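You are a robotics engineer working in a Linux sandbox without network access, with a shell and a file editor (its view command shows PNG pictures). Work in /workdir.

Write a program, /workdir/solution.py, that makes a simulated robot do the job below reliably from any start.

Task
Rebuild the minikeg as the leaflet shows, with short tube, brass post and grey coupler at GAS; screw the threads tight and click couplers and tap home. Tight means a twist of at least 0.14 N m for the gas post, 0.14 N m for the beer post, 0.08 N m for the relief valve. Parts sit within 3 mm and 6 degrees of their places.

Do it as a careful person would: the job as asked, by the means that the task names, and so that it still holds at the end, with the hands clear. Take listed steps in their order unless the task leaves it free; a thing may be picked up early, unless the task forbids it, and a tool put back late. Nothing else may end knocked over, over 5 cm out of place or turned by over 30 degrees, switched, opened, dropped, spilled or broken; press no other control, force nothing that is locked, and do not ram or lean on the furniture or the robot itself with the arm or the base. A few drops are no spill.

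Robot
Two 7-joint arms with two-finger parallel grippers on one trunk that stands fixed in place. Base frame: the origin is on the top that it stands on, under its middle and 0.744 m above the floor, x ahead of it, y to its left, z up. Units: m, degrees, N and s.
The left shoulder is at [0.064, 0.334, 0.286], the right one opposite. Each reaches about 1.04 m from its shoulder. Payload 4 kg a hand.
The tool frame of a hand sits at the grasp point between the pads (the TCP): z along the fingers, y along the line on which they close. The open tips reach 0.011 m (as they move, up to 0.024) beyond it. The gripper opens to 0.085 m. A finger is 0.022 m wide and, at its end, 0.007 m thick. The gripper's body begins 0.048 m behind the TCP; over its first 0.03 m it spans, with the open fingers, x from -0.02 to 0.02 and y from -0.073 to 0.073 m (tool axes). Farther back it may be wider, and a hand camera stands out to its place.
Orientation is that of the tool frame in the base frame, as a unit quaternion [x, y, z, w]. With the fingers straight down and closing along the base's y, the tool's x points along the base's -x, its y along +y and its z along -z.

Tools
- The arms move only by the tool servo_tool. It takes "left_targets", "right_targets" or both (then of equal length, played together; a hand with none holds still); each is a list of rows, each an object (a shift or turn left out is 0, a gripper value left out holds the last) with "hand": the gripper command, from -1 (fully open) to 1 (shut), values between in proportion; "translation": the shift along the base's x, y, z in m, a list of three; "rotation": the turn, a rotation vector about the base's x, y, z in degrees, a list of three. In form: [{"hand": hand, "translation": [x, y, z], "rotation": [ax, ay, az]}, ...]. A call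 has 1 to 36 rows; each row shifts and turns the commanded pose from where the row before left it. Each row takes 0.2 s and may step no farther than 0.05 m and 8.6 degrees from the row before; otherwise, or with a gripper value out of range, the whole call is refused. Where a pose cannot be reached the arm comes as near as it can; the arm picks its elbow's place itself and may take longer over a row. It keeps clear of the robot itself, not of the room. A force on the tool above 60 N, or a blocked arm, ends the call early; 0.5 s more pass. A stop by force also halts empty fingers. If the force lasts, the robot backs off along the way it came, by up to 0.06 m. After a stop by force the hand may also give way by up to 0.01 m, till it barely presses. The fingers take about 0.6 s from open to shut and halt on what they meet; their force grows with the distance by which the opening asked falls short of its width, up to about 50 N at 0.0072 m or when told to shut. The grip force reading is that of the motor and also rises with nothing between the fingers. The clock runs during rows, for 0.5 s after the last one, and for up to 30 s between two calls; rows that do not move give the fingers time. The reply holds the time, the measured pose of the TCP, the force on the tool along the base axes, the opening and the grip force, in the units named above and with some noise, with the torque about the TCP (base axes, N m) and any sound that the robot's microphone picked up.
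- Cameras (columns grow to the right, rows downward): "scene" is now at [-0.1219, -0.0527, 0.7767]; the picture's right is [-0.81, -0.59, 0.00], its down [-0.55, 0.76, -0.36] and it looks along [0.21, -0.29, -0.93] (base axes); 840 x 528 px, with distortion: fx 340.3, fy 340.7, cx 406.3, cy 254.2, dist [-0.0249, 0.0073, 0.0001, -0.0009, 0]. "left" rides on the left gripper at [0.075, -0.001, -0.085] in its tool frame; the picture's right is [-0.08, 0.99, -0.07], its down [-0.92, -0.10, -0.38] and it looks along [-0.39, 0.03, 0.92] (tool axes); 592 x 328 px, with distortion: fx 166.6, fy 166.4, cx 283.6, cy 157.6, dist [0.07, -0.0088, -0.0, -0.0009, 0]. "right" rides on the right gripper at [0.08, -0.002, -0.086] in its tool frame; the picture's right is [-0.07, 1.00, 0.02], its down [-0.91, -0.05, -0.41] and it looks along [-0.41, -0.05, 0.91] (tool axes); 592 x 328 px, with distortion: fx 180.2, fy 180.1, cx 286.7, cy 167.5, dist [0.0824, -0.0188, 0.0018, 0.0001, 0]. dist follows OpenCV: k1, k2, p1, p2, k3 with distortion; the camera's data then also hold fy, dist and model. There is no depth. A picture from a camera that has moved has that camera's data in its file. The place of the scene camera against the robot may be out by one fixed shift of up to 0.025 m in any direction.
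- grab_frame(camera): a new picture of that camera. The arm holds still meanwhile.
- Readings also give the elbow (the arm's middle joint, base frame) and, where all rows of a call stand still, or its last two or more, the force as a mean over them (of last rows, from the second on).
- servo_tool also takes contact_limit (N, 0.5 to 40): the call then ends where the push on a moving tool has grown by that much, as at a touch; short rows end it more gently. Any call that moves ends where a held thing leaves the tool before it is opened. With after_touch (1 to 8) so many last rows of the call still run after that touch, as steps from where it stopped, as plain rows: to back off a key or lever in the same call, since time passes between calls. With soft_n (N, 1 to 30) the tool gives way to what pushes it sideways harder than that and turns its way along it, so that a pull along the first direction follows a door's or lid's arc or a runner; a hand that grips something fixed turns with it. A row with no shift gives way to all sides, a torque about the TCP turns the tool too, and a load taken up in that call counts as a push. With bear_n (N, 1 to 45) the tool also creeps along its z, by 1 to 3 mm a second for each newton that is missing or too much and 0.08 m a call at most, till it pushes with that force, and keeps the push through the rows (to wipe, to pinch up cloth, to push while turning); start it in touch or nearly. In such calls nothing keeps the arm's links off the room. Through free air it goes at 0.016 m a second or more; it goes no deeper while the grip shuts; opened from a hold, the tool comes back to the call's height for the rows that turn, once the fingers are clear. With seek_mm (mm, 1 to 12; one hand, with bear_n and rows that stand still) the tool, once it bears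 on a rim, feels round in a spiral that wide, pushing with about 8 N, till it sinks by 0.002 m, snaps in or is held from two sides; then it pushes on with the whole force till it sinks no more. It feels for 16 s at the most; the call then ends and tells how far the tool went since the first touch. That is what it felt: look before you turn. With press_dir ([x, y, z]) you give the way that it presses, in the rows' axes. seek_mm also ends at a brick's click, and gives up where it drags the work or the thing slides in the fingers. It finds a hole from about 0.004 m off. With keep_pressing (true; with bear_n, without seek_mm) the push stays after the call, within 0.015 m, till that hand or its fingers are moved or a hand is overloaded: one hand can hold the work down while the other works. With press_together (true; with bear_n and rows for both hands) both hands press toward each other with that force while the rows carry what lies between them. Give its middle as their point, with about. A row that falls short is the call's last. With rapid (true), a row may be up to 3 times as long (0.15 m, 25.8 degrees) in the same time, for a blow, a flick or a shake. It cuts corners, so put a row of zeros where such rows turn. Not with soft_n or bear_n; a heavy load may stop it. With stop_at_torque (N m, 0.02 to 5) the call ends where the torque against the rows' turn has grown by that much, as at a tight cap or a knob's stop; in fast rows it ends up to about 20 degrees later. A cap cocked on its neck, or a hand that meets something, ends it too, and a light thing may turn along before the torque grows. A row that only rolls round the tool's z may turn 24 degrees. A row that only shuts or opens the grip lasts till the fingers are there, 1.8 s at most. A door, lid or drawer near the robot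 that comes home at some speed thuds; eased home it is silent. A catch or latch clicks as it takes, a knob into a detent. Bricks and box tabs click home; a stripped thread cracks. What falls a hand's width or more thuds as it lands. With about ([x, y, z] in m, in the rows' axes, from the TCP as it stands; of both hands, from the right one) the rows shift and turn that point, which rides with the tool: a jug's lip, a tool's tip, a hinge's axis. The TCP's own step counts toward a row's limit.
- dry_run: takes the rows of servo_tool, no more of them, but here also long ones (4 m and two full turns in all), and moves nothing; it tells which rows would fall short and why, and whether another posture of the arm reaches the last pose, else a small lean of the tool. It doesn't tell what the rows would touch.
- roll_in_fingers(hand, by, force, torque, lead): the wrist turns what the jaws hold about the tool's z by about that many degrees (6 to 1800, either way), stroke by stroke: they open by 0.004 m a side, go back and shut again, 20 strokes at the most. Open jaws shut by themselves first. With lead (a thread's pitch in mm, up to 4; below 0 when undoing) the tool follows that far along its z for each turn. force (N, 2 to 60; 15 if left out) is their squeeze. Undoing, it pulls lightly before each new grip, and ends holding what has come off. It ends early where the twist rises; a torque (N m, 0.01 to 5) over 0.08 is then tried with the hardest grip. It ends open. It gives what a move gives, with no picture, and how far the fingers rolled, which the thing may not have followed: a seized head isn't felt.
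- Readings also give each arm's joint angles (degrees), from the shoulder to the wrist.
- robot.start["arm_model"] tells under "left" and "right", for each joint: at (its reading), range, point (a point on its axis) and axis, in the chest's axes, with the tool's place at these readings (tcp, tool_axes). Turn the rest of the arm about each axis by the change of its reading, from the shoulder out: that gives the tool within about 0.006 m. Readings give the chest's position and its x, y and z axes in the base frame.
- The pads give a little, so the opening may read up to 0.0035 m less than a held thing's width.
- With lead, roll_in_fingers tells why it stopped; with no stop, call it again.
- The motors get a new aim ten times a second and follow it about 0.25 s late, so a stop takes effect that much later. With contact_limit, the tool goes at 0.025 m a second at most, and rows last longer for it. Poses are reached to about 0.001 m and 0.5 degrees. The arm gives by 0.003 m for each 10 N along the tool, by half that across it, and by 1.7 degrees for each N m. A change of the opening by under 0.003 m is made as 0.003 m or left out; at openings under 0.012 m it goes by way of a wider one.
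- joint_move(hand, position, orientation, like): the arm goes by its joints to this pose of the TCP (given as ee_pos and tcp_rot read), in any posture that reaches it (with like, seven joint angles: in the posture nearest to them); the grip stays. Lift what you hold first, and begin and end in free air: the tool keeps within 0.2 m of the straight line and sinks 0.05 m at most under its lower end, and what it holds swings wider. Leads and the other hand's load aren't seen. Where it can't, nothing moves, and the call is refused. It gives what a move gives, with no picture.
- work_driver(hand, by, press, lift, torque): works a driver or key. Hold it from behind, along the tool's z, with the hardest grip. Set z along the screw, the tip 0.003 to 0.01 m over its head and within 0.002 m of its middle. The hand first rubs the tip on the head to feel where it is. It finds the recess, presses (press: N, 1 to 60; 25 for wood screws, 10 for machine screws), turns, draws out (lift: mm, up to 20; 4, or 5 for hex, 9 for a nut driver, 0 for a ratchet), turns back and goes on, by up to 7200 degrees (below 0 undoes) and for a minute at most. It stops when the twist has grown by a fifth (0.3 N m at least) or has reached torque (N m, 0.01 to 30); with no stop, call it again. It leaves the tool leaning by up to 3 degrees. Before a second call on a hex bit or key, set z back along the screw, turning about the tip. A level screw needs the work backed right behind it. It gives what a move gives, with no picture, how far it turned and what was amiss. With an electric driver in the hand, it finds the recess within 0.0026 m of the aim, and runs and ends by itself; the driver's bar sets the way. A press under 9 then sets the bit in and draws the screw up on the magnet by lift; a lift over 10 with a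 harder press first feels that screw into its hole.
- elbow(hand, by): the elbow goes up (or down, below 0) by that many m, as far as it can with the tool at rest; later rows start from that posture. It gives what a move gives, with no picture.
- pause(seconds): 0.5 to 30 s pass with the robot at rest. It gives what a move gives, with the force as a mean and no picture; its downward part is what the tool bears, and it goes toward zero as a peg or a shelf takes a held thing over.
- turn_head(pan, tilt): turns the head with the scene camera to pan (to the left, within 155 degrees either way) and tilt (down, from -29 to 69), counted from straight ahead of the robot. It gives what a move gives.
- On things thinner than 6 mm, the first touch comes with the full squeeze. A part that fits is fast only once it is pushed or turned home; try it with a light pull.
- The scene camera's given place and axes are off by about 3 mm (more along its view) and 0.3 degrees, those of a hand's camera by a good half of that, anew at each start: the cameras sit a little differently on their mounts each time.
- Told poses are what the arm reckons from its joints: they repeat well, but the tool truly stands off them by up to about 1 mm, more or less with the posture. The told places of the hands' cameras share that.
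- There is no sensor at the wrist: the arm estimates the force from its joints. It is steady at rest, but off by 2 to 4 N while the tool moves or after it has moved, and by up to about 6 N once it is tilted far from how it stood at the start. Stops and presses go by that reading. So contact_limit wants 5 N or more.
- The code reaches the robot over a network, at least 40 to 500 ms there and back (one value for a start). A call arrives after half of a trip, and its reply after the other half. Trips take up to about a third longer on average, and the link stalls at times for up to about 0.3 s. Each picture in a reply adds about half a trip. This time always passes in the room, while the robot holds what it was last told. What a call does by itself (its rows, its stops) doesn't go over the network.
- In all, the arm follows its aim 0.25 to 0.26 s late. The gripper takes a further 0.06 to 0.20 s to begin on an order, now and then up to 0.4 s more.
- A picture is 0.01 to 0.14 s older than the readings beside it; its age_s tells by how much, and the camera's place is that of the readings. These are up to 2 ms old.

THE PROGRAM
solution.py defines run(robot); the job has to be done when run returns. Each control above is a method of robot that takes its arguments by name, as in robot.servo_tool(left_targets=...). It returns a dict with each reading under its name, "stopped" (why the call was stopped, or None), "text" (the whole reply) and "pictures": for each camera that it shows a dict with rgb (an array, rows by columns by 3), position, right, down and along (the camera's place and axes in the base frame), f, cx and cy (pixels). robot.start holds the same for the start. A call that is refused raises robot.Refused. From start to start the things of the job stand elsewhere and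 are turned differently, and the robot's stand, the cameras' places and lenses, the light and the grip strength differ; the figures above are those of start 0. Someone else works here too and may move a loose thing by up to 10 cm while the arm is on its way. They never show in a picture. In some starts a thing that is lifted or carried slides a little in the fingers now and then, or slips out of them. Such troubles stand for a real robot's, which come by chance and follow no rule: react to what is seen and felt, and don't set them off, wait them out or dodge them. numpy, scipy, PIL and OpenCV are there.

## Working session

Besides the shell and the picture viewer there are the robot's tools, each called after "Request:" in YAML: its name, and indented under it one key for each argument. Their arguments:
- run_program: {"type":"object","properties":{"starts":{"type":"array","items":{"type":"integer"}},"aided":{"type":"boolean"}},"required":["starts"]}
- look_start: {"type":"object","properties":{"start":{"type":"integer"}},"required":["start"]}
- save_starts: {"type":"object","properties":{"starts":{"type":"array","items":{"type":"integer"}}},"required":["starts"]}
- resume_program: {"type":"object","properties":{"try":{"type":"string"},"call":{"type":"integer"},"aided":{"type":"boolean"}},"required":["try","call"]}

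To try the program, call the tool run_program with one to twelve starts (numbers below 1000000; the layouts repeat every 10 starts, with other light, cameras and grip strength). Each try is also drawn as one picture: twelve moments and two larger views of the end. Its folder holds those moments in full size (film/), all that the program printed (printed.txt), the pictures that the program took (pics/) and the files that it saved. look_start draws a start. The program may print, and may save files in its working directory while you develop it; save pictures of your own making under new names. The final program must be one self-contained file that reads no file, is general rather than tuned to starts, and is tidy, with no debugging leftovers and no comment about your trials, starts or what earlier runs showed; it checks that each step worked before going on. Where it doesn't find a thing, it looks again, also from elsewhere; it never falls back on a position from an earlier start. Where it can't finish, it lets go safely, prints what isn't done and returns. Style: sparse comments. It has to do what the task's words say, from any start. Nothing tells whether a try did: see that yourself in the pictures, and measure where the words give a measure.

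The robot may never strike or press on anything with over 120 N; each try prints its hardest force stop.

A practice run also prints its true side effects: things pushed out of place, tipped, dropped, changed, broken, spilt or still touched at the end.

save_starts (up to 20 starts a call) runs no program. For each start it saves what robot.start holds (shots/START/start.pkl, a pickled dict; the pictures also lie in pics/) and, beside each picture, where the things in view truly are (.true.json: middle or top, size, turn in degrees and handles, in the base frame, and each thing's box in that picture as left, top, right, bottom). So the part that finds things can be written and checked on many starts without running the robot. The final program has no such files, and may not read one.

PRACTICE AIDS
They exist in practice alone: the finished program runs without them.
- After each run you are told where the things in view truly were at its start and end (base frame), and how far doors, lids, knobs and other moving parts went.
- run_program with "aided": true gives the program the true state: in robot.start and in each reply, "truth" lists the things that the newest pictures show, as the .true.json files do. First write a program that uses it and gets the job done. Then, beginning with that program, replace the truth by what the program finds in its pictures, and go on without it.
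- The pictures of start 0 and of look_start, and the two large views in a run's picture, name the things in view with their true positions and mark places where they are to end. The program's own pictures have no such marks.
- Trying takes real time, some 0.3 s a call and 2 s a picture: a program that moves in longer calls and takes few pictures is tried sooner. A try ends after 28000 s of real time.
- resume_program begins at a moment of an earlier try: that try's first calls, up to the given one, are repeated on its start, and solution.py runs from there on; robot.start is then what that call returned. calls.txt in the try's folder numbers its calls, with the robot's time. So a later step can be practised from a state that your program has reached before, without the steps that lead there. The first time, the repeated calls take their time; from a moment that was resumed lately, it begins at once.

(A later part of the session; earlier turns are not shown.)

```bash
cd /workdir && cat src/40_motion.py
```

```text
# ---------------------------------------------------------------- the robot

def tip_reach(opening):
    """How far the fingertips stand beyond the TCP."""
    return -0.0327 + np.sqrt(0.05715 ** 2 - (opening / 2 - 0.0057) ** 2)


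def hand_balls(opening):
    """Balls (x, y, z, radius) that cover the hand; the first PAD_BALLS of them are the pads."""
    half, tip = opening / 2, tip_reach(opening)
    pads = [(x, s * (half + 0.0035), tip - z, 0.0045) for s in (-1, 1) for x in (-0.007, 0.007) for z in (0.005, 0.017, 0.029)]
    near, far = np.array([half + 0.012, tip - 0.05]), np.array([0.046 + 0.13 * opening, -0.062 - 0.17 * opening])
    links = [(0, s * y, z, 0.021) for s in (-1, 1) for y, z in np.linspace(near, far, 3)]
    body = [(0, -0.02, -0.07, 0.026), (0, 0.02, -0.07, 0.026), (-0.044, 0, -0.094, 0.021), (0.08, 0, -0.095, 0.031)]
    body += [(0.062, y, -0.152, 0.027) for y in (-0.03, 0, 0.03)] + [(0, 0, -z, 0.045) for z in (0.122, 0.16, 0.2, 0.24)]
    return np.array(pads + links + body)


PAD_BALLS = 12


def part_balls(kind):
    """Balls that cover a part, in its own frame."""
    balls = []
    for solid in SHAPES[kind]:
        if solid.paint != 'hole':
            axis = solid.normals[-1]
            along = (solid.corners - solid.middle) @ axis
            radius = np.linalg.norm(solid.corners - solid.middle - along[:, None] * axis, axis=1).max()
            inset = min(radius, np.ptp(along) / 2)
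            for s in np.linspace(along.min() + inset, along.max() - inset, int(np.ptp(along) / 0.015) + 1):
                balls.append([*(solid.middle + s * axis), radius])
    return np.array(balls)


@dataclass
class Obstacle:
    """A box, or a cylinder round its z, with its middle at T."""
    T: np.ndarray
    half: np.ndarray
    round: bool = False

    def distance(self, points):
        local = np.abs((points - self.T[:3, 3]) @ self.T[:3, :3])
        x, y, z = np.moveaxis(local, -1, 0)
        over = [np.hypot(x, y) - self.half[0]] if self.round else [x - self.half[0], y - self.half[1]]
        over = np.array(over + [z - self.half[2]])
        return np.sqrt((np.maximum(over, 0) ** 2).sum(0)) + np.minimum(over.max(0), 0)

    def hides(self, eye, points):
        """Whether the obstacle stands between the eye and each point."""
        start, ends = apply(inverse(self.T), eye), apply(inverse(self.T), points)
        rate = ends - start + 1e-12
        a, b = (-self.half - start) / rate, (self.half - start) / rate
        enter, leave = np.minimum(a, b), np.maximum(a, b)
        if self.round:
            square = (rate[..., :2] ** 2).sum(-1)
            middle = -(rate[..., :2] @ start[:2]) / square
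            chord = middle ** 2 - (start[:2] @ start[:2] - self.half[0] ** 2) / square
            chord = np.where(chord > 0, np.sqrt(np.abs(chord)), -9)
            enter[..., :2], leave[..., :2] = (middle - chord)[..., None], (middle + chord)[..., None]
        return np.maximum(enter.max(-1), 0) < np.minimum(leave.min(-1), 1)


def column(foot, radius, height):
    return Obstacle(pose(np.add(foot, height / 2 * UP)), np.array([radius, radius, height / 2]), True)


def rod(a, b, radius):
    axis = unit(b - a)
    across = np.cross(UP, axis)
    T = pose((a + b) / 2, unit(across + 1e-9) * np.arccos(np.clip(axis[2], -1, 1)))
    return Obstacle(T, np.array([radius, radius, np.linalg.norm(b - a) / 2]), True)


MAST = [column([0, 0, 0], 0.055, 0.12), column([0, 0, 0], 0.035, 0.9),
        Obstacle(pose([0, 0, 0.14]), np.array([0.085, 0.04, 0.08])), column([-0.02, 0, 0.68], 0.14, 0.25)]


class Link:
    """The robot's controls, and the newest readings that they gave."""

    def __init__(self, robot):
        self.robot = robot
        self.readings = dict(robot.start)

    def call(self, control, **arguments):
        try:
            reply = getattr(self.robot, control)(**arguments)
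        except self.robot.Refused as refusal:
            raise Trouble(f'{control} was refused: {refusal}')
        self.readings.update(reply)
        return reply


class Arm:
    """One arm: its readings, its kinematics and its plain moves."""

    def __init__(self, link, name):
        self.link, self.name = link, name
        start = link.robot.start
        model = start['arm_model'][name]
        origin, axes = np.array(start['chest position']), np.array(start['chest axes']).T
        self.zero = np.radians(model['at'])
        self.low, self.high = np.radians(model['range']).T
        self.pivots = origin + np.array(model['point']) @ axes.T
        self.axes = unit(np.array(model['axis']) @ axes.T)
        self.tcp, self.tool_axes = origin + axes @ model['tcp'], axes @ np.array(model['tool_axes']).T
        self.base = self.pivots[0] * [1, 1, 0]
        self.camera_fix = np.eye(4)
        self.load = None

    def reading(self, what):
        return np.array(self.link.readings[f'{self.name}_{what}'], float)

    @property
    def tool(self):
        T = pose(self.reading('ee_pos'))
        T[:3, :3] = Rotation.from_quat(self.reading('tcp_rot')).as_matrix()
        return T

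    @property
    def joints(self):
        return np.radians(self.reading('joint angles'))

    @property
    def opening(self):
        return float(self.reading('gripper_width'))

    def forward(self, q):
        """For each posture: the tool's pose, and a point on and the direction of each joint's axis."""
        change = np.atleast_2d(q) - self.zero
        R, t = np.tile(np.eye(3), (len(change), 1, 1)), np.zeros((len(change), 3))
        pivots, axes = [], []
        for pivot, axis, angle in zip(self.pivots, self.axes, change.T[:, :, None, None]):
            pivots.append(R @ pivot + t)
            axes.append(R @ axis)
            K = np.cross(np.eye(3), axis)
            R = R @ (np.eye(3) + np.sin(angle) * K + (1 - np.cos(angle)) * (K @ K))
            t = pivots[-1] - R @ pivot
        T = np.tile(np.eye(4), (len(change), 1, 1))
        T[:, :3, :3], T[:, :3, 3] = R @ self.tool_axes, R @ self.tcp + t
        return T, np.stack(pivots, 1), np.stack(axes, 1)

    def solve(self, goals, q, rounds=14):
        """Postures for tool poses, from the seeds q whose third joint is kept; also whether each is valid."""
        q = np.array(q, float)
        for _ in range(rounds):
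            T, pivots, axes = self.forward(q)
            turn = Rotation.from_matrix(goals[:, :3, :3] @ T[:, :3, :3].transpose(0, 2, 1)).as_rotvec()
            error = np.hstack([goals[:, :3, 3] - T[:, :3, 3], 0.3 * turn])
            J = np.concatenate([np.cross(axes, T[:, None, :3, 3] - pivots), 0.3 * axes], 2)
            J[:, 2] = 0
            step = (J @ np.linalg.solve(J.transpose(0, 2, 1) @ J + 5e-5 * np.eye(6), error[..., None]))[..., 0]
            q += step / np.maximum(1, np.abs(step).max(1, keepdims=True) / 0.7)
        q = (q + np.pi) % (2 * np.pi) - np.pi
        margin = np.radians([8, 5, 8, 4, 8, 4, 7])
        within = ((q > self.low + margin) & (q < self.high - margin)).all(1) & (q[:, 3] > np.radians(16))
        return q, within & (np.linalg.norm(error, axis=1) < 0.001)

    def seeds(self, goals, swivel):
        """Elbow-up postures close to those for the tool poses."""
        wrist = goals[:, :3, 3] - 0.31 * goals[:, :3, 2] - self.pivots[1]
        ahead = np.cross(self.axes[1], UP)
        out = np.hypot(wrist[:, 0], wrist[:, 1])
        span = np.clip(np.hypot(out, wrist[:, 2]), 0.2, 0.73)
        q = np.zeros((len(goals), 7))
        q[:, 0] = self.zero[0] + self.axes[0, 2] * (np.arctan2(wrist[:, 1], wrist[:, 0]) - np.arctan2(ahead[1], ahead[0]))
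        q[:, 1] = np.arctan2(out, wrist[:, 2]) - np.arccos((0.421 ** 2 + span ** 2 - 0.314 ** 2) / (2 * 0.421 * span))
        q[:, 3] = np.pi - np.arccos((0.421 ** 2 + 0.314 ** 2 - span ** 2) / (2 * 0.421 * 0.314))
        q[:, 2], q[:, 5] = swivel, np.maximum(np.pi - q[:, 1] - q[:, 3], 0.6)
        T, _, axes = self.forward(q)
        q[:, 6] = np.arctan2((np.cross(T[:, :3, 1], goals[:, :3, 1]) * axes[:, 6]).sum(1), (T[:, :3, 1] * goals[:, :3, 1]).sum(1))
        return q

    def balls(self, q, opening, load=None):
        """Centres and radii of balls that cover pads, hand, load, forearm and upper arm, in this order."""
        T, pivots, _ = self.forward(q)
        hand = hand_balls(opening)
        if load is not None:
            carried = part_balls(load.kind)
            hand = np.vstack([hand, np.column_stack([apply(load.T, carried[:, :3]), carried[:, 3]])])
        centres = [hand[:, :3] @ T[:, :3, :3].transpose(0, 2, 1) + T[:, None, :3, 3]]
        for a, b, count in ((5, 3, 6), (3, 1, 7)):
            share = np.arange(count)[:, None] / count
            centres.append(pivots[:, None, a] * (1 - share) + pivots[:, None, b] * share)
        return np.concatenate(centres, 1), np.concatenate([hand[:, 3], np.full(6, 0.055), np.full(7, 0.062)])

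    def limbs(self):
        """The arm as it stands now, as obstacles."""
        T, pivots, _ = self.forward(self.joints)
        T, pivots = T[0], pivots[0]
        beyond = [(a - 0.05 * unit(b - a), b + 0.05 * unit(b - a)) for a, b in (pivots[[1, 3]], pivots[[3, 5]])]
        return [column(self.base, 0.05, 0.33), rod(*beyond[0], 0.06), rod(*beyond[1], 0.055),
                rod(apply(T, [0, 0, -0.35]), apply(T, [0, 0, -0.1]), 0.05),
                Obstacle(T @ pose([0.02, 0, -0.07]), np.array([0.08, 0.075, 0.1]))]

    def rows(self, rows, **options):
        return self.link.call('servo_tool', **{f'{self.name}_targets': rows}, **options)

    def slide(self, goal, step=0.04, **options):
        """Straight move of the tool."""
        shift, turn = goal[:3, 3] - self.tool[:3, 3], np.degrees(turn_between(self.tool, goal))
        count = int(np.clip(np.ceil(max(np.linalg.norm(shift) / step, np.linalg.norm(turn) / 8)), 1, 36))
        return self.rows([{'translation': (shift / count).tolist(), 'rotation': (turn / count).tolist()}] * count, **options)

    def miss(self, goal):
        """Distance from a pose, with a turn counted at a lever of 0.1 m."""
        return np.linalg.norm(goal[:3, 3] - self.tool[:3, 3]) + 0.1 * np.linalg.norm(turn_between(self.tool, goal))

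    def settle(self, goal, within=0.6 * MM):
        for _ in range(4):
            if self.miss(goal) < within:
                break
            if self.slide(goal)['stopped']:
                raise Trouble('the hand was stopped on its way')
        if self.miss(goal) > 4 * MM:
            raise Trouble('the hand does not get to its place')

    def set_opening(self, opening):
        return self.rows([{'hand': float(np.clip(1 - opening / 0.0425, -1, 1))}])

    def swing(self, q):
        """Move by the joints to a posture."""
        goal = self.forward(q)[0][0]
        reply = self.link.call('joint_move', hand=self.name, position=goal[:3, 3].tolist(), like=np.degrees(q).tolist(),
                               orientation=Rotation.from_matrix(goal[:3, :3]).as_quat().tolist())
        if reply['stopped']:
            raise Trouble(f"the {self.name} arm was stopped: {reply['stopped']}")


@dataclass
class Approach:
    """A way to a tool pose: the posture at a hover above it, and the posture at the pose."""
    arm: Arm
    index: int
    goal: np.ndarray
    hover: np.ndarray
    posture: np.ndarray
    cost: float


class Planner:
    """Finds postures and paths that keep an arm clear of what is known to be in the room."""

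    def __init__(self, arms, scene):
        self.arms, self.scene = arms, scene
        self.random = np.random.default_rng(0)

    def other(self, arm):
        return self.arms[1 - self.arms.index(arm)]

    def clearance(self, arm, q, opening, load=None, skip=(), moving=False):
        """For each posture, the smallest gap at the pads and load, and the smallest gap elsewhere."""
        centres, radii = arm.balls(q, opening, load)
        hand = len(radii) - 13
        gaps = centres[..., 2] - self.scene.table_z
        low, high = centres.min((0, 1)), centres.max((0, 1))
        neighbour = self.other(arm).limbs()[:None if moving else 1]
        for obstacle in self.scene.obstacles(skip) + MAST + neighbour:
            if obstacle.distance((low + high) / 2) < np.linalg.norm(high - low) / 2 + 0.1:
                gaps = np.minimum(gaps, obstacle.distance(centres))
        gaps[:, :hand + 1] = np.minimum(gaps[:, :hand + 1], column(arm.base, 0.06, 0.34).distance(centres[:, :hand + 1]))
        upper = np.linalg.norm(centres[:, :hand, None] - centres[:, None, -7:], axis=-1).min(2) - 0.062
        gaps[:, :hand] = np.minimum(gaps[:, :hand], upper)
        gaps -= radii
        fine = np.r_[:PAD_BALLS, len(hand_balls(opening)):hand]
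        return gaps[:, fine].min(1), np.delete(gaps, fine, 1).min(1)

    def approaches(self, arm, goals, opening, lift, load=None, skip=(), roll_room=0.0):
        """Ways to those of the tool poses that the arm can reach straight down from a hover, best first."""
        goals = np.array(goals)
        swivels = np.radians([0, 30, -30, 65, -65])
        index = np.tile(np.arange(len(goals)), len(swivels))
        swivel = np.repeat(swivels, len(goals))
        near = np.linalg.norm(goals[index, :3, 3] - 0.31 * goals[index, :3, 2] - arm.pivots[1], axis=1) < 0.75
        index, swivel = index[near], swivel[near]
        if not len(index):
            return []
        q, ok = arm.solve(goals[index], arm.seeds(goals[index], swivel))
        index, q = index[ok], q[ok]
        if not len(index):
            return []
        hover, ok = arm.solve(pose(lift * UP) @ goals[index], q, 7)
        ok &= (np.abs(hover - q).max(1) < 1.0) & (np.minimum(q[:, 5], hover[:, 5]) > np.radians(10))
        ok &= np.abs(q[:, 6]) < arm.high[6] - np.radians(roll_room)
        index, q, hover = index[ok], q[ok], hover[ok]
        if not len(index):
            return []
        steps = np.linspace(0, 1, 2 + int(lift / 0.03))[:, None, None] if lift else np.zeros((1, 1, 1))
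        fine, wide = self.clearance(arm, (q + steps * (hover - q)).reshape(-1, 7), opening, None, skip)
        fine, wide = fine.reshape(len(steps), -1).min(0), wide.reshape(len(steps), -1).min(0)
        ok = (fine > 0) & (wide > 0.002)
        if load is not None:
            ok &= self.clearance(arm, hover, opening, load, skip)[0] > 0.003
        to_limit = np.degrees(np.minimum(np.minimum(q, hover) - arm.low, arm.high - np.maximum(q, hover)))
        cost = (0.25 * np.abs(hover - arm.joints).max(1) + 0.5 * np.abs(q[:, 2]) + (np.clip(1 - to_limit / 25, 0, 1) ** 2).sum(1)
                + 3 * np.clip(1 - wide / 0.03, 0, 1) ** 2 + np.clip(1 - q[:, 5] / 0.5, 0, 1))
        order = [i for i in np.argsort(cost) if ok[i]]
        best = {index[i]: i for i in reversed(order)}
        return [Approach(arm, index[i], goals[index[i]], hover[i], q[i], cost[i]) for i in order if best[index[i]] == i]

    def detours(self, arm, q):
        """A posture, and others near it with the hand higher."""
        T = arm.forward(q)[0][0]
        inward = unit((arm.base - T[:3, 3]) * [1, 1, 0])
        shifts = [h * UP + d * inward for h in (0.04, 0.08, 0.13, 0.19, 0.26, 0.33) for d in (0, 0.6 * h, -0.6 * h)]
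        shifts += list(self.random.uniform([-0.2, -0.2, 0.05], [0.2, 0.2, 0.3], (14, 3)))
        found, ok = arm.solve(np.array([pose(s) @ T for s in shifts]), np.tile(q, (len(shifts), 1)))
        return [q] + list(found[ok & (np.abs(found - q).max(1) < 2)])

    def route(self, arm, goal):
        """Postures to pass on the way to a posture."""
        start, opening = arm.joints, arm.opening
        reach = np.array([0.6, 0.6, 0.3, 0.55, 0.25, 0.33, 0.1])

        def gaps(q):
            return np.minimum(*self.clearance(arm, q, opening, arm.load, moving=True))

        def length(a, b):
            return np.linalg.norm((a - b) * reach) + 0.08 * (a is not b)

        ends = np.array([start, goal])
        end_gaps = gaps(ends)
        end_places = arm.forward(ends)[0][:, :3, 3]
        known = {}

        def free(a, b):
            if a is not b and (id(a), id(b)) not in known:
                q = np.linspace(a, b, 3 + int(length(a, b) / 0.015))
                places = arm.forward(q)[0][:, :3, 3]
                apart = np.linalg.norm(places[:, None] - end_places, axis=2)
                wanted = np.minimum(0.025, (np.minimum(end_gaps, 0.02) - 0.003 + 0.2 * apart).min(1))
                inside = arm.load is None or (self.scene.inside_table(places) > min(0.03, self.scene.inside_table(end_places).min() - 0.01)).all()
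                known[id(a), id(b)] = inside and (gaps(q) > wanted).all()
            return a is b or known[id(a), id(b)]

        for _ in range(3):
            known.clear()
            firsts, lasts = self.detours(arm, start), self.detours(arm, goal)
            pairs = sorted(((a, b) for a in firsts for b in lasts), key=lambda p: length(start, p[0]) + length(*p) + length(p[1], goal))
            for a, b in pairs:
                if free(start, a) and free(b, goal) and free(a, b):
                    return [start] + [a] * (a is not start) + [b] * (b is not goal) + [goal]
        raise Trouble(f'no clear path for the {arm.name} arm')

    def travel(self, arm, goal):
        path = self.route(arm, goal)
        for a, b in zip(path, path[1:]):
            hops = int(np.ceil(np.abs(b - a)[:6].max() / 0.8 + 1e-6))
            for q in np.linspace(a, b, hops + 1)[1:]:
                if np.abs(q - arm.joints).max() > 0.005:
                    arm.swing(q)


def from_above(at, direction):
    """Tool pose with the fingers down and the camera's side toward a direction in degrees."""
    return pose(at) @ spin('z', direction) @ spin('x', 180)
```

```bash
cd /workdir && cat src/50_scene.py src/rec.py src/e4.py
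```

```text
# ---------------------------------------------------------------- what is known of the room

TABLE = np.array([0.75, 1.4])


@dataclass
class Part:
    """A part of the kit. T is its pose in the room, or in the tool's frame while it is a hand's load."""
    kind: str
    T: np.ndarray
    name: str = ''

    @property
    def middle(self):
        return apply(self.T, [0, 0, LENGTH[self.kind] / 2])

    def obstacles(self):
        found = []
        for solid in SHAPES[self.kind]:
            if solid.paint != 'hole':
                axis = solid.normals[-1]
                along = (solid.corners - solid.middle) @ axis
                radius = np.linalg.norm(solid.corners - solid.middle - along[:, None] * axis, axis=1).max()
                found.append(rod(*apply(self.T, [solid.middle + s * axis for s in (along.min(), along.max())]), radius))
        return found


LENGTH = {kind: max(s.corners[:, 2].max() for s in solids if s.paint != 'hole') for kind, solids in SHAPES.items()}


class Scene:
    def __init__(self):
        self.table_z = 0.0
        self.table = self.leaflet = self.keg = None
        self.blocks, self.loose, self.fitted, self.unknown = [], [], [], []

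    def inside_table(self, points):
        """How far the points lie inside the table's edges."""
        return (TABLE / 2 - np.abs(apply(inverse(self.table), points)[..., :2])).min(-1)

    def furniture(self):
        found = list(self.blocks)
        if self.leaflet is not None:
            found += [Obstacle(self.leaflet @ pose([-0.075, 0, 0.132]) @ spin('y', -29), np.array([0.012, 0.222, 0.163])),
                      Obstacle(self.leaflet @ pose([-0.15, 0, 0.1]), np.array([0.05, 0.222, 0.1]))]
        if self.keg is not None:
            found += [column(self.keg[:3, 3], KEG_RADIUS, 0.14), column(self.keg[:3, 3], 0.05, 0.15)]
        return found

    def obstacles(self, skip=()):
        found = self.furniture() + self.unknown
        if self.leaflet is not None:
            back = np.sign(self.table[:3, 0] @ -self.leaflet[:3, 0])
            found.append(Obstacle(self.table @ pose([back * (TABLE[0] / 2 + 0.48), 0, 0]), np.array([0.5, 2, 2])))
        for part in self.loose + self.fitted:
            if not any(part is other for other in skip):
                found += part.obstacles()
        return found


def sight_angle(picture, tool):
    """Degrees between the tool's z and the middle of the free part of a hand camera's picture."""
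    along = tool[:3, :3].T @ picture['along']
    upper_edge = np.degrees(np.arctan2(-along[0], along[2]) - np.arctan(picture['cy'] / picture['f']))
    return max((upper_edge + 33) / 2, 10)


class Eyes:
    """Takes pictures, and moves a hand to where its camera sees a point."""

    def __init__(self, link, arms, planner):
        self.link, self.arms, self.planner, self.scene = link, arms, planner, planner.scene
        start = link.robot.start['pictures']
        self.mount = {arm: apply(inverse(arm.tool), start[arm.name]['position']) for arm in arms}
        self.sight = {arm: sight_angle(start[arm.name], arm.tool) for arm in arms}
        self.head_fix = np.eye(4)

    def picture(self, camera):
        return self.link.call('grab_frame', camera=camera)['pictures'][camera]

    def from_head(self, pan, tilt=66):
        self.link.call('turn_head', pan=pan, tilt=tilt)
        view = View(self.picture('scene'))
        view.T = self.head_fix @ view.T
        return view

    def from_hand(self, arm):
        view = View(self.picture(arm.name), arm.tool)
        view.T = arm.tool @ arm.camera_fix @ inverse(arm.tool) @ view.T
        return view

    def park(self, arm):
        side = np.sign(arm.base[1])
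        spot = arm.base + [0.17, 0.29 * side, 0.36]
        if np.linalg.norm(arm.tool[:3, 3] - spot) > 0.02:
            ways = self.planner.approaches(arm, [from_above(spot, a) for a in range(0, 360, 30)], arm.opening, 0, arm.load)
            if not ways:
                raise Trouble(f'no place to rest the {arm.name} arm')
            self.planner.travel(arm, ways[0].hover)

    def go(self, way):
        self.park(self.planner.other(way.arm))
        self.planner.travel(way.arm, way.hover)

    def viewpoints(self, arm, point, distance, slant, unlike=()):
        """Ways to poses from which a hand camera sees a point, slant degrees off the vertical."""
        sight = spin('y', -self.sight[arm])[:3, 2]
        goals = []
        for direction in range(0, 360, 30):
            T = from_above([0, 0, 0], direction) @ spin('y', min(self.sight[arm] - slant, 0))
            eye = point - distance * T[:3, :3] @ sight
            blocked = any(o.hides(eye, point[None])[0] for o in self.scene.furniture() + MAST[:3] if o.distance(point) > 0.003)
            if not blocked and all(degrees_between(eye - point, view.eye - point) > 22 for view in unlike):
                goals.append(pose(eye - T[:3, :3] @ self.mount[arm]) @ T)
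        return self.planner.approaches(arm, goals, arm.opening, 0, arm.load) if goals else []

    def look(self, point, distance, slant, arms=None, unlike=()):
        """A picture of a point from about that distance, unlike the views given."""
        point = np.asarray(point, float)
        for farther, angle in ((0, slant), (0.035, slant), (0.035, 15), (0.08, 25), (0.08, 40), (0.15, 25), (0.15, 45), (0.25, 45)):
            ways = [w for arm in arms or self.arms for w in self.viewpoints(arm, point, distance + farther, angle, unlike)]
            for way in sorted(ways, key=lambda w: w.cost + 0.7 * flat_distance(w.arm.tool[:3, 3], point))[:3]:
                try:
                    self.go(way)
                except Trouble:
                    continue
                return self.from_hand(way.arm)
        raise Trouble('no viewpoint in reach')


import pickle, time as _time
REC = dict(pics=[], truth={}, tag='', calls=[])
_call = Link.call
def _logged(self, control, **a):
    reply = _call(self, control, **a)
    for t in reply.get('truth') or []:
        REC['truth'][t['name'] + (str(t['centre']) if t['name'] == 'poppet' else '')] = t
    if control == 'grab_frame':
        REC['pics'].append(dict(camera=a['camera'], tag=REC['tag'], truth=reply.get('truth'), read={k: v for k, v in self.readings.items() if k.endswith(('ee_pos', 'tcp_rot', 'width', 'angles', 'clock'))}))
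    if reply.get('stopped') and not REC.get('quiet'): print('   stop:', control, reply['stopped'][:160])
    return reply
Link.call = _logged
def dump(): pickle.dump({k: v for k, v in REC.items()}, open('rec.pkl', 'wb'))
def truth_scene(scene):
    scene.blocks, scene.loose, scene.unknown = [], [], []
    for t in REC['truth'].values():
        n, c = t['name'], np.array(t['centre'])
        if n == 'party minikeg':
            scene.table_z = t['foot_top_z'][0]; scene.keg = pose([c[0], c[1], scene.table_z]) @ spin('z', t['yaw'])
        elif n == 'leaflet':
            scene.leaflet = pose([c[0], c[1], t['foot_top_z'][0]]) @ spin('z', t['yaw'] - 90) @ pose([0.0965, 0, 0])
        elif 'block' in n:
            scene.blocks.append(Obstacle(pose(c) @ spin('z', t['yaw']) @ spin('x', t['tilt']), np.array(t['size']) / 2))
        else:
            scene.unknown.append(column([c[0], c[1], -0.01], max(t['size'][:2] if t['tilt'] < 45 else t['size']) / 2, t['foot_top_z'][1] + 0.01))
    scene.table = pose([0.1 if scene.leaflet is None or scene.leaflet[0, 0] > 0 else 0.3, scene.keg[1, 3], 0])

def run(robot):
    try: collect(robot)
    finally: dump()
def collect(robot):
    t0 = _time.time()
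    link = Link(robot); arms = [Arm(link, 'left'), Arm(link, 'right')]; scene = Scene(); planner = Planner(arms, scene); eyes = Eyes(link, arms, planner)
    for arm in arms: eyes.park(arm)
    REC['tag'] = 'head'
    for pan in (0, 60, -60): eyes.from_head(pan)
    truth_scene(scene)
    keg = scene.keg[:3, 3]
    for arm in arms:
        REC['tag'] = 'keg'; views = []
        for slant in (15, 15, 35, 35):
            try: views.append(eyes.look(keg + 0.15 * UP, 0.19, slant, [arm], views))
            except Trouble as e: print('keg', arm.name, e)
        if views:
            REC['tag'] = 'pads'; arm.set_opening(0.02); eyes.from_hand(arm); arm.set_opening(0.05); eyes.from_hand(arm)
    print('keg done', link.readings['clock'])
    REC['tag'] = 'survey'
    front = 1 if scene.leaflet is None else np.sign(scene.leaflet[0, 0])
    for j, dy in enumerate((-0.44, -0.22, 0, 0.22, 0.44)):
        for dx in (0.13, -0.1)[::1 if j % 2 else -1]:
            p = keg + [front * (dx + 0.04 * (dy == 0)), dy, 0]
            if dy == 0 and dx < 0: continue
            try: eyes.look(p, 0.32, 15, [arms[0] if p[1] > -0.08 else arms[1]])
            except Trouble as e: print('survey', p, e)
    print('survey done', link.readings['clock'])
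    truth_scene(scene)
    for t in sorted(REC['truth'].values(), key=lambda t: -t['centre'][1]):
        if t['name'] in ('party minikeg', 'leaflet') or 'block' in t['name']: continue
        REC['tag'] = t['name'] + str(t['centre']); views = []
        p = np.array(t['centre']); p[2] = max(p[2], t['foot_top_z'][1] - 0.025)
        for slant in (15, 35):
            try: views.append(eyes.look(p, 0.145, slant, None, views))
            except Trouble as e: print(t['name'], e)
        print(t['name'], [round(float(np.linalg.norm(v.eye - p)), 3) for v in views], end='; ')
    print('real', _time.time() - t0, _time.process_time())
```

Request:
run_program:
  starts: [21,22,24,25,26,27,28,29]
  aided: true

```text
start 21: the program ran to its end; ended at 179 s after 116 calls; force stops 0; side effects: none; picture: runs/007_start21/film.png
truly, at the start (base frame, m): party minikeg middle [0.305, -0.256, 0.07], turned -64.0 degrees; short dip tube middle [0.271, -0.548, 0.014], turned 42.0 degrees; poppet middle [0.346, -0.613, 0.013], turned -1.0 degrees; long dip tube middle [0.187, 0.004, 0.06], turned 29.0 degrees; poppet middle [0.224, 0.054, 0.046], turned -93.0 degrees; gas post middle [0.317, -0.086, 0.005], turned -164.0 degrees; gas coupler middle [0.229, -0.516, 0.005], turned -96.0 degrees; beer post middle [0.333, -0.511, 0.005], turned 151.0 degrees; beer coupler middle [0.409, -0.007, 0.008], turned -40.0 degrees; keg tap middle [0.277, 0.092, 0.054], turned 54.0 degrees; low oak block middle [0.123, -0.575, 0.002], turned 122.0 degrees
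truly, at the end (base frame, m): party minikeg middle [0.305, -0.256, 0.07], turned -64.0 degrees; short dip tube middle [0.271, -0.548, 0.014], turned 42.0 degrees; poppet middle [0.346, -0.613, 0.013], turned -1.0 degrees; long dip tube middle [0.187, 0.004, 0.06], turned 29.0 degrees; poppet middle [0.224, 0.054, 0.046], turned -93.0 degrees; gas post middle [0.317, -0.086, 0.005], turned -164.0 degrees; gas coupler middle [0.229, -0.516, 0.005], turned -96.0 degrees; beer post middle [0.333, -0.511, 0.005], turned 151.0 degrees; beer coupler middle [0.409, -0.007, 0.008], turned -40.0 degrees; relief valve middle [0.111, -0.401, 0.002], turned 177.0 degrees; keg tap middle [0.277, 0.092, 0.054], turned 54.0 degrees; low oak block middle [0.123, -0.575, 0.002], turned 122.0 degrees
keg done 69.8
survey done 105.2
keg tap [0.145, 0.145]; poppet [0.145, 0.145]; long dip tube [0.145, 0.145]; beer coupler [0.145, 0.145]; gas post [0.145, 0.145]; relief valve [0.225, 0.224]; beer post [0.145, 0.145]; gas coupler [0.144, 0.144]; short dip tube [0.144, 0.144]; poppet [0.144, 0.145]; real 137.77999806404114 4.288178688

start 22: the program ran to its end; ended at 216 s after 121 calls; force stops 0; side effects: none; picture: runs/007_start22/film.png
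truly, at the start (base frame, m): party minikeg middle [0.292, -0.299, 0.073], turned 107.0 degrees; short dip tube middle [0.278, -0.547, 0.018], turned -153.0 degrees; poppet middle [0.222, -0.738, 0.016], turned -128.0 degrees; long dip tube middle [0.192, -0.117, 0.063], turned 99.0 degrees; poppet middle [0.162, -0.062, 0.049], turned -154.0 degrees; gas post middle [0.308, -0.474, 0.009], turned 142.0 degrees; gas coupler middle [0.354, -0.558, 0.008], turned -134.0 degrees; beer post middle [0.311, -0.028, 0.009], turned -65.0 degrees; beer coupler middle [0.303, 0.054, 0.011], turned 33.0 degrees; keg tap middle [0.15, 0.002, 0.057], turned 119.0 degrees
truly, at the end (base frame, m): party minikeg middle [0.292, -0.299, 0.073], turned 107.0 degrees; short dip tube middle [0.278, -0.547, 0.018], turned -153.0 degrees; poppet middle [0.222, -0.738, 0.016], turned -128.0 degrees; long dip tube middle [0.192, -0.117, 0.063], turned 99.0 degrees; poppet middle [0.162, -0.062, 0.049], turned -154.0 degrees; gas post middle [0.308, -0.474, 0.009], turned 142.0 degrees; gas coupler middle [0.354, -0.558, 0.008], turned -134.0 degrees; beer post middle [0.311, -0.028, 0.009], turned -65.0 degrees; beer coupler middle [0.303, 0.054, 0.011], turned 33.0 degrees; relief valve middle [0.143, -0.46, 0.006], turned 125.0 degrees; keg tap middle [0.15, 0.002, 0.057], turned 119.0 degrees; low oak block middle [0.148, -0.623, 0.026], turned 59.0 degrees; leaflet middle [-0.075, -0.602, 0.128], turned 94.0 degrees
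keg done 70.4
survey done 106.5
beer coupler [0.146, 0.146]; keg tap [0.145, 0.145]; beer post [0.145, 0.145]; poppet [0.145, 0.145]; long dip tube [0.145, 0.145]; relief valve [0.225, 0.145]; gas post [0.145, 0.145]; short dip tube [0.145, 0.145]; gas coupler [0.145, 0.145]; poppet [0.145, 0.144]; real 163.53982830047607 4.216423846

start 24: the program ran to its end; ended at 195 s after 118 calls; force stops 0; side effects: none; picture: runs/007_start24/film.png
truly, at the start (base frame, m): party minikeg middle [0.276, -0.274, 0.073], turned -146.0 degrees; short dip tube middle [0.043, -0.439, 0.018], turned 72.0 degrees; poppet middle [0.407, -0.655, 0.016], turned 46.0 degrees; long dip tube middle [0.223, -0.08, 0.063], turned -140.0 degrees; poppet middle [0.214, -0.019, 0.049], turned -127.0 degrees; gas post middle [0.334, -0.049, 0.009], turned 22.0 degrees; gas coupler middle [0.288, -0.459, 0.009], turned -175.0 degrees; beer post middle [0.403, -0.465, 0.009], turned -64.0 degrees; beer coupler middle [0.182, 0.114, 0.011], turned 117.0 degrees; relief valve middle [0.441, -0.543, 0.006], turned -101.0 degrees; keg tap middle [0.225, 0.045, 0.057], turned 99.0 degrees; low oak block middle [0.212, -0.61, 0.006], turned 147.0 degrees
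truly, at the end (base frame, m): party minikeg middle [0.276, -0.274, 0.073], turned -146.0 degrees; short dip tube middle [0.043, -0.439, 0.018], turned 72.0 degrees; poppet middle [0.407, -0.655, 0.016], turned 46.0 degrees; long dip tube middle [0.223, -0.08, 0.063], turned -140.0 degrees; poppet middle [0.214, -0.019, 0.049], turned -127.0 degrees; gas post middle [0.334, -0.049, 0.009], turned 22.0 degrees; gas coupler middle [0.288, -0.459, 0.009], turned -175.0 degrees; beer post middle [0.403, -0.465, 0.009], turned -64.0 degrees; beer coupler middle [0.182, 0.114, 0.011], turned 117.0 degrees; relief valve middle [0.441, -0.543, 0.006], turned -101.0 degrees; keg tap middle [0.225, 0.045, 0.057], turned 99.0 degrees; low oak block middle [0.212, -0.61, 0.006], turned 147.0 degrees; leaflet middle [-0.03, -0.688, 0.128], turned 87.0 degrees
keg done 72.9
survey done 112.3
beer coupler [0.145, 0.145]; keg tap [0.145, 0.145]; poppet [0.145, 0.145]; gas post [0.145, 0.145]; long dip tube [0.145, 0.145]; short dip tube [0.225, 0.295]; gas coupler [0.145, 0.145]; beer post [0.145, 0.145]; relief valve [0.145, 0.145]; poppet [0.145, 0.145]; real 149.17529034614563 4.285506991

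start 25: the program ran to its end; ended at 214 s after 121 calls; force stops 0; side effects: none; picture: runs/007_start25/film.png
truly, at the start (base frame, m): party minikeg middle [0.219, -0.206, 0.076], turned 87.0 degrees; short dip tube middle [0.299, -0.376, 0.02], turned 5.0 degrees; poppet middle [0.181, -0.62, 0.018], turned -155.0 degrees; long dip tube middle [0.171, 0.007, 0.065], turned 41.0 degrees; poppet middle [0.198, 0.063, 0.051], turned 38.0 degrees; gas post middle [0.364, 0.074, 0.011], turned 61.0 degrees; gas coupler middle [0.364, -0.454, 0.011], turned -118.0 degrees; beer post middle [0.385, -0.076, 0.011], turned 95.0 degrees; beer coupler middle [0.397, -0.319, 0.014], turned -111.0 degrees; relief valve middle [0.243, -0.364, 0.008], turned 58.0 degrees; keg tap middle [0.242, 0.111, 0.059], turned 65.0 degrees; high oak block middle [0.198, 0.063, 0.018], turned 65.0 degrees
truly, at the end (base frame, m): party minikeg middle [0.219, -0.206, 0.076], turned 87.0 degrees; short dip tube middle [0.299, -0.376, 0.02], turned 5.0 degrees; poppet middle [0.181, -0.62, 0.018], turned -155.0 degrees; long dip tube middle [0.171, 0.007, 0.065], turned 41.0 degrees; poppet middle [0.198, 0.063, 0.051], turned 38.0 degrees; gas post middle [0.364, 0.074, 0.011], turned 61.0 degrees; gas coupler middle [0.364, -0.454, 0.011], turned -118.0 degrees; beer post middle [0.385, -0.076, 0.011], turned 95.0 degrees; beer coupler middle [0.397, -0.319, 0.014], turned -111.0 degrees; relief valve middle [0.243, -0.364, 0.008], turned 58.0 degrees; keg tap middle [0.242, 0.111, 0.059], turned 65.0 degrees; low oak block middle [0.096, -0.485, 0.008], turned 41.0 degrees; leaflet middle [-0.16, -0.464, 0.131], turned 83.0 degrees
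keg done 69.3
survey done 123.3
keg tap [0.144, 0.145]; gas post [0.145, 0.145]; poppet [0.145, 0.145]; long dip tube [0.145, 0.145]; beer post [0.145, 0.145]; beer coupler [0.145, 0.145]; relief valve [0.225, 0.18]; short dip tube [0.145, 0.145]; gas coupler [0.145, 0.145]; poppet [0.145, 0.146]; real 167.25088691711426 6.81343856

start 26: the program ran to its end; ended at 197 s after 121 calls; force stops 0; side effects: none; picture: runs/007_start26/film.png
truly, at the start (base frame, m): party minikeg middle [0.236, -0.266, 0.073], turned 98.0 degrees; short dip tube middle [0.326, -0.634, 0.017], turned 37.0 degrees; poppet middle [0.448, -0.34, 0.016], turned -17.0 degrees; long dip tube middle [0.171, -0.073, 0.063], turned 169.0 degrees; poppet middle [0.207, -0.022, 0.049], turned -140.0 degrees; gas post middle [0.329, -0.144, 0.008], turned -35.0 degrees; gas coupler middle [0.337, -0.425, 0.008], turned 16.0 degrees; beer post middle [0.418, 0.005, 0.008], turned -36.0 degrees; beer coupler middle [0.368, -0.556, 0.011], turned 72.0 degrees; relief valve middle [0.365, -0.502, 0.005], turned -27.0 degrees; keg tap middle [0.259, 0.017, 0.057], turned 55.0 degrees; low oak block middle [0.254, -0.574, 0.005], turned 87.0 degrees; high oak block middle [0.207, -0.022, 0.015], turned 55.0 degrees
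truly, at the end (base frame, m): party minikeg middle [0.236, -0.266, 0.073], turned 98.0 degrees; short dip tube middle [0.326, -0.634, 0.017], turned 37.0 degrees; poppet middle [0.448, -0.34, 0.016], turned -17.0 degrees; long dip tube middle [0.171, -0.073, 0.063], turned 169.0 degrees; poppet middle [0.207, -0.022, 0.049], turned -140.0 degrees; gas post middle [0.329, -0.144, 0.008], turned -35.0 degrees; gas coupler middle [0.337, -0.425, 0.008], turned 16.0 degrees; beer post middle [0.418, 0.005, 0.008], turned -36.0 degrees; beer coupler middle [0.368, -0.556, 0.011], turned 72.0 degrees; relief valve middle [0.365, -0.502, 0.005], turned -27.0 degrees; keg tap middle [0.259, 0.017, 0.057], turned 55.0 degrees; low oak block middle [0.254, -0.574, 0.005], turned 87.0 degrees; leaflet middle [-0.052, -0.628, 0.128], turned 90.0 degrees
keg done 72.1
survey done 112.5
keg tap [0.144, 0.145]; beer post [0.144, 0.145]; poppet [0.145, 0.145]; long dip tube [0.145, 0.145]; gas post [0.145, 0.145]; poppet [0.145, 0.145]; gas coupler [0.146, 0.145]; relief valve [0.145, 0.145]; beer coupler [0.145, 0.145]; short dip tube [0.145, 0.146]; real 153.20384979248047 4.17214472

start 27: the program ran to its end; ended at 193 s after 118 calls; force stops 0; side effects: none; picture: runs/007_start27/film.png
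truly, at the start (base frame, m): party minikeg middle [0.265, -0.3, 0.074], turned -143.0 degrees; short dip tube middle [0.264, -0.664, 0.019], turned 165.0 degrees; poppet middle [0.385, -0.557, 0.017], turned -100.0 degrees; long dip tube middle [0.194, -0.083, 0.064], turned 100.0 degrees; poppet middle [0.18, -0.023, 0.05], turned 79.0 degrees; gas post middle [0.353, 0.055, 0.01], turned -160.0 degrees; gas coupler middle [0.361, -0.617, 0.009], turned -18.0 degrees; beer post middle [0.317, -0.069, 0.01], turned 177.0 degrees; beer coupler middle [0.427, -0.536, 0.012], turned 69.0 degrees; keg tap middle [0.187, 0.042, 0.058], turned 102.0 degrees; low oak block middle [0.197, -0.56, 0.007], turned 61.0 degrees
truly, at the end (base frame, m): party minikeg middle [0.265, -0.3, 0.074], turned -143.0 degrees; short dip tube middle [0.264, -0.664, 0.019], turned 165.0 degrees; poppet middle [0.385, -0.557, 0.017], turned -100.0 degrees; long dip tube middle [0.194, -0.083, 0.064], turned 100.0 degrees; poppet middle [0.18, -0.023, 0.05], turned 79.0 degrees; gas post middle [0.353, 0.055, 0.01], turned -160.0 degrees; gas coupler middle [0.361, -0.617, 0.009], turned -18.0 degrees; beer post middle [0.317, -0.069, 0.01], turned 177.0 degrees; beer coupler middle [0.427, -0.536, 0.012], turned 69.0 degrees; relief valve middle [0.111, -0.475, 0.007], turned 23.0 degrees; keg tap middle [0.187, 0.042, 0.058], turned 102.0 degrees; low oak block middle [0.197, -0.56, 0.007], turned 61.0 degrees; leaflet middle [-0.079, -0.623, 0.129], turned 85.0 degrees
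keg done 71.4
survey done 109.8
gas post [0.145, 0.145]; keg tap [0.145, 0.145]; poppet [0.145, 0.145]; beer post [0.144, 0.145]; long dip tube [0.145, 0.145]; relief valve [0.225, 0.181]; beer coupler [0.145, 0.144]; poppet [0.144, 0.145]; gas coupler [0.145, 0.145]; short dip tube [0.145, 0.145]; real 148.9236195087433 4.75047035

start 28: the program ran to its end; ended at 233 s after 118 calls; force stops 0; side effects: none; picture: runs/007_start28/film.png
truly, at the start (base frame, m): party minikeg middle [0.29, -0.29, 0.075], turned -22.0 degrees; short dip tube middle [0.194, -0.517, 0.019], turned 28.0 degrees; poppet middle [0.336, -0.583, 0.018], turned 178.0 degrees; long dip tube middle [0.226, -0.065, 0.065], turned -52.0 degrees; poppet middle [0.223, -0.003, 0.051], turned 152.0 degrees; gas post middle [0.465, -0.489, 0.01], turned -64.0 degrees; gas coupler middle [0.392, -0.602, 0.01], turned 79.0 degrees; beer post middle [0.373, -0.003, 0.01], turned -40.0 degrees; beer coupler middle [0.354, 0.113, 0.013], turned -35.0 degrees; relief valve middle [0.465, -0.605, 0.007], turned -47.0 degrees; keg tap middle [0.239, 0.06, 0.059], turned 94.0 degrees; high oak block middle [0.223, -0.003, 0.017], turned 94.0 degrees; low oak block middle [0.26, -0.588, 0.007], turned 85.0 degrees
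truly, at the end (base frame, m): party minikeg middle [0.29, -0.29, 0.075], turned -22.0 degrees; poppet middle [0.336, -0.583, 0.018], turned 178.0 degrees; long dip tube middle [0.226, -0.065, 0.065], turned -52.0 degrees; poppet middle [0.223, -0.003, 0.051], turned 152.0 degrees; gas post middle [0.465, -0.489, 0.01], turned -64.0 degrees; gas coupler middle [0.392, -0.602, 0.01], turned 79.0 degrees; beer post middle [0.373, -0.003, 0.01], turned -40.0 degrees; beer coupler middle [0.354, 0.113, 0.013], turned -35.0 degrees; relief valve middle [0.465, -0.605, 0.007], turned -47.0 degrees; keg tap middle [0.239, 0.06, 0.059], turned 94.0 degrees; low oak block middle [0.26, -0.588, 0.007], turned 85.0 degrees; leaflet middle [0.05, -0.617, 0.13], turned 94.0 degrees
keg done 89.8
survey done 135.1
beer coupler [0.145, 0.145]; keg tap [0.145, 0.145]; poppet [0.145, 0.145]; beer post [0.145, 0.145]; long dip tube [0.145, 0.145]; gas post [0.145, 0.145]; short dip tube [0.145, 0.144]; poppet [0.145, 0.144]; gas coupler [0.145, 0.145]; relief valve [0.145, 0.145]; real 170.39198088645935 4.067849724

start 29: the program ran to its end; ended at 210 s after 123 calls; force stops 0; side effects: none; picture: runs/007_start29/film.png
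truly, at the start (base frame, m): party minikeg middle [0.299, -0.28, 0.073], turned 57.0 degrees; poppet middle [0.268, -0.66, 0.016], turned -53.0 degrees; long dip tube middle [0.223, -0.04, 0.063], turned 2.0 degrees; poppet middle [0.199, 0.016, 0.049], turned 169.0 degrees; gas post middle [0.38, 0.026, 0.008], turned 52.0 degrees; gas coupler middle [0.463, -0.592, 0.008], turned -171.0 degrees; beer post middle [0.422, -0.066, 0.008], turned -23.0 degrees; beer coupler middle [0.407, -0.475, 0.011], turned -131.0 degrees; relief valve middle [0.481, -0.478, 0.005], turned -171.0 degrees; keg tap middle [0.192, 0.081, 0.057], turned 113.0 degrees; low oak block middle [0.307, -0.525, 0.025], turned 79.0 degrees; leaflet middle [0.053, -0.655, 0.128], turned 94.0 degrees
truly, at the end (base frame, m): party minikeg middle [0.299, -0.28, 0.073], turned 57.0 degrees; short dip tube middle [0.177, -0.537, 0.017], turned -176.0 degrees; poppet middle [0.268, -0.66, 0.016], turned -53.0 degrees; long dip tube middle [0.223, -0.04, 0.063], turned 2.0 degrees; poppet middle [0.199, 0.016, 0.049], turned 169.0 degrees; gas post middle [0.38, 0.026, 0.008], turned 52.0 degrees; gas coupler middle [0.463, -0.592, 0.008], turned -171.0 degrees; beer post middle [0.422, -0.066, 0.008], turned -23.0 degrees; beer coupler middle [0.407, -0.475, 0.011], turned -131.0 degrees; relief valve middle [0.481, -0.478, 0.005], turned -171.0 degrees; keg tap middle [0.192, 0.081, 0.057], turned 113.0 degrees; low oak block middle [0.307, -0.525, 0.025], turned 79.0 degrees; leaflet middle [0.053, -0.655, 0.128], turned 94.0 degrees
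keg done 76.6
survey done 111.8
keg tap [0.145, 0.145]; gas post [0.145, 0.145]; poppet [0.145, 0.145]; long dip tube [0.146, 0.145]; beer post [0.145, 0.145]; beer coupler [0.145, 0.145]; relief valve [0.145, 0.146]; short dip tube [0.146, 0.145]; gas coupler [0.146, 0.146]; poppet [0.145, 0.146]; real 157.03555464744568 4.264867325
```

```bash
cd /workdir
ls runs/007_start21 runs/007_start21/pics | head -40; cat runs/007_start21/pics/$(ls runs/007_start21/pics | grep json | sed -n 12p); cat t3.py; cat t1.py
```

```text
runs/007_start21:
calls.txt
film
film.png
pics
printed.txt
rec.pkl
solution.py

runs/007_start21/pics:
000_left.json
000_left.png
000_right.json
000_right.png
000_scene.json
000_scene.png
009_scene.json
009_scene.png
011_scene.json
011_scene.png
013_scene.json
013_scene.png
018_left.json
018_left.png
021_left.json
021_left.png
023_left.json
023_left.png
026_left.json
026_left.png
028_left.json
028_left.png
030_left.json
030_left.png
039_right.json
039_right.png
042_right.json
042_right.png
044_right.json
044_right.png
{"position": [0.3052, -0.1469, 0.2977], "right": [0.9985, -0.0272, -0.0488], "down": [0.0158, -0.7001, 0.7139], "along": [-0.0536, -0.7136, -0.6986], "f": 161.2, "cx": 304.3, "cy": 161.1, "fy": 161.1, "dist": [0.1, -0.0112, -0.0018, -0.0008, 0], "model": "radial", "age_s": 0.048}from dev import *
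def pads(w,tip=11,th=7,hx=11,ln=37.5):
    return [box((-hx,a,tip-ln),(hx,b,tip)) for a,b in ((w/2,w/2+th),(-w/2-th,-w/2))]
L=[];X=[]
for s in range(20):
    d=pickle.load(open(f'shots/{s}/start.pkl','rb'))
    for h in ('left','right'):
        v=View(d['pictures'][h],tool_of(d,h)); S=pads(d[h+'_gripper_width']*1000)
        x=refine([v],S,lambda x,v:v.tool@pose(x),[.002]*3,(6,4,3,2,1.5,1.2)); X.append(x*1000)
        if len(L)<8 and s%3==0:
            for sy in(-1,1): L.append(overlay(v,[(S,v.tool@pose(x))],apply(v.tool,[0,sy*.046,-.008]),55,4,0.55))
X=np.array(X); print(X.mean(0),X.std(0))
cv2.imwrite('v/a.png',grid(L,4))
from dev import *
D='runs/004_start5/'
def dimfit(views, build, dims, T0, free, spread, n=8):
    """joint fit of pose and dimensions by finite differences on edge offsets"""
    from scipy.optimize import minimize
    names=list(free)
    def unpack(x):
        d=dict(dims); 
        for k,v in zip(names,x[6:]): d[k]+=v
        T=pose(T0[:3,3]+x[:3]*MM)@pose(turn=np.radians(x[3:6]*2))@pose(-T0[:3,3])@T0
        return d,T
    def cost(x):
        d,T=unpack(x); s=build(**d); g=t=0
        for v in views:
            _,uv,nm,w,_=v.edges_of(s,T,1.0); e=v.strength(uv,nm); g+=w@np.log1p(e/3); t+=w.sum()
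        return -g/t+0.002*np.sum((x[:6]/np.array(spread))**2)+0.0003*np.sum(x[6:]**2)
    r=minimize(cost,np.zeros(6+len(names)),method='Powell',options=dict(xtol=0.03,ftol=3e-4,maxfev=2500))
    d,T=unpack(r.x); print({k:round(float(v),1) for k,v in d.items()},np.round(r.x[:6],1),round(r.fun,3)); return build(**d),T
def lying(c,yaw,mid,tilt=90,roll=0): return pose(c)@spin('z',yaw)@spin('y',tilt)@spin('z',roll)@pose([0,0,-mid])
def post(h=28,sh=31,rs=12,rn=7.5,o=42.5,ch=2,bore=9.5,top=3): return [Solid([(0,13),(h,13)],sides=6),Solid([(h,rs),(sh-1,rs),(sh,rs-1)],weight=.5),Solid([(sh,rn),(48-ch,rn),(48,rn-ch)]),hole(0,bore),hole(48,top)]
def coup(c0=2,c1=10,r=15,ch=2,bore=8.5,bz=None,br=3.5):
    s=[Solid([(0,r),(42-ch,r),(42,r-ch)]),Solid([(c0,16.5),(c1,16.5)]),hole(0,bore)]
    if bz: s.append(Solid([(14,br),(35.5,br)],place=pose([0,0,bz*MM])@spin('y',90)))
    return s
def valve(k0=9,k1=27,rs=4,ch=1.5,rp=2.5): return [Solid([(k0,10),(k1-ch,10),(k1,10-ch)]),Solid([(0,rs),(k0,rs)]),Solid([(k1,rp),(29,rp)])]
def tube(r=4,f=2,bore=3.2,R=8): return [Solid([(0,r),(44-f,r)]),Solid([(44-f,R),(44,R)]),hole(44,bore)]
def search(views,s,c,mid,tilt=90,rolls=(0,)):
    best=max((support(views,s,T2)[0],i,T2) for i,T in enumerate(lying(c,y,mid,tilt,r) for y in range(0,360,15) for r in rolls) for T2 in [(lambda x:pose(np.array(c)+x[:3])@spin('z',x[3])@pose(-np.array(c))@T)(refine(views,s,lambda x,v:pose(np.array(c)+x[:3])@spin('z',x[3])@pose(-np.array(c))@T,[.003,.003,.002,8],(6,4,3,2)))])
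    print('axis heading',heading(best[2][:3,2]),'support',best[0]); return best[2]
if __name__=='__main__':
    L=[]
    for n,h,c,build,dims,mid,tilt,rolls in [
      ('gpost','left',[0.364,0.074,0.011],post,dict(h=28,sh=31,rs=12,rn=7.5,ch=2,bore=9.5,top=3),.024,90,(0,)),
      ('bpost','left',[0.385,-0.076,0.011],post,dict(h=28,sh=31,rs=12,rn=7.5,ch=2,bore=9.5,top=3),.024,90,(0,)),
      ('bcoup','right',[0.397,-0.319,0.014],coup,dict(c0=2,c1=10,r=15,ch=2),.021,93,(0,)),
      ('gcoup','right',[0.364,-0.454,0.0135],coup,dict(c0=2,c1=10,r=15,ch=2,bore=8.5,bz=33,br=3.5),.021,93,(-72,72)),
      ('relief','right',[0.243,-0.364,0.008],valve,dict(k0=9,k1=27,rs=4,ch=1.5),.0145,90,(0,))]:
        V=[load0(f,h) for f in sorted(glob.glob(D+n+'[0-9].pkl'))]
        print(n); T=search(V,build(**dims),c,mid,tilt,rolls)
        s,T=dimfit(V,build,dims,T,dims,[2,2,2,1,1,2]); print(np.round(apply(T,[0,0,mid]),4),np.round(T[:3,2],3),np.round(T[:3,0],3))
        L+=[overlay(v,[(s,T)],c,40,4.5,flip=True,label=n) for v in V[:3]]
    L.append(overlay(V[0],[],c,40,4.5,flip=True,edges=True))
    cv2.imwrite('v/a.png',grid(L,5))
```

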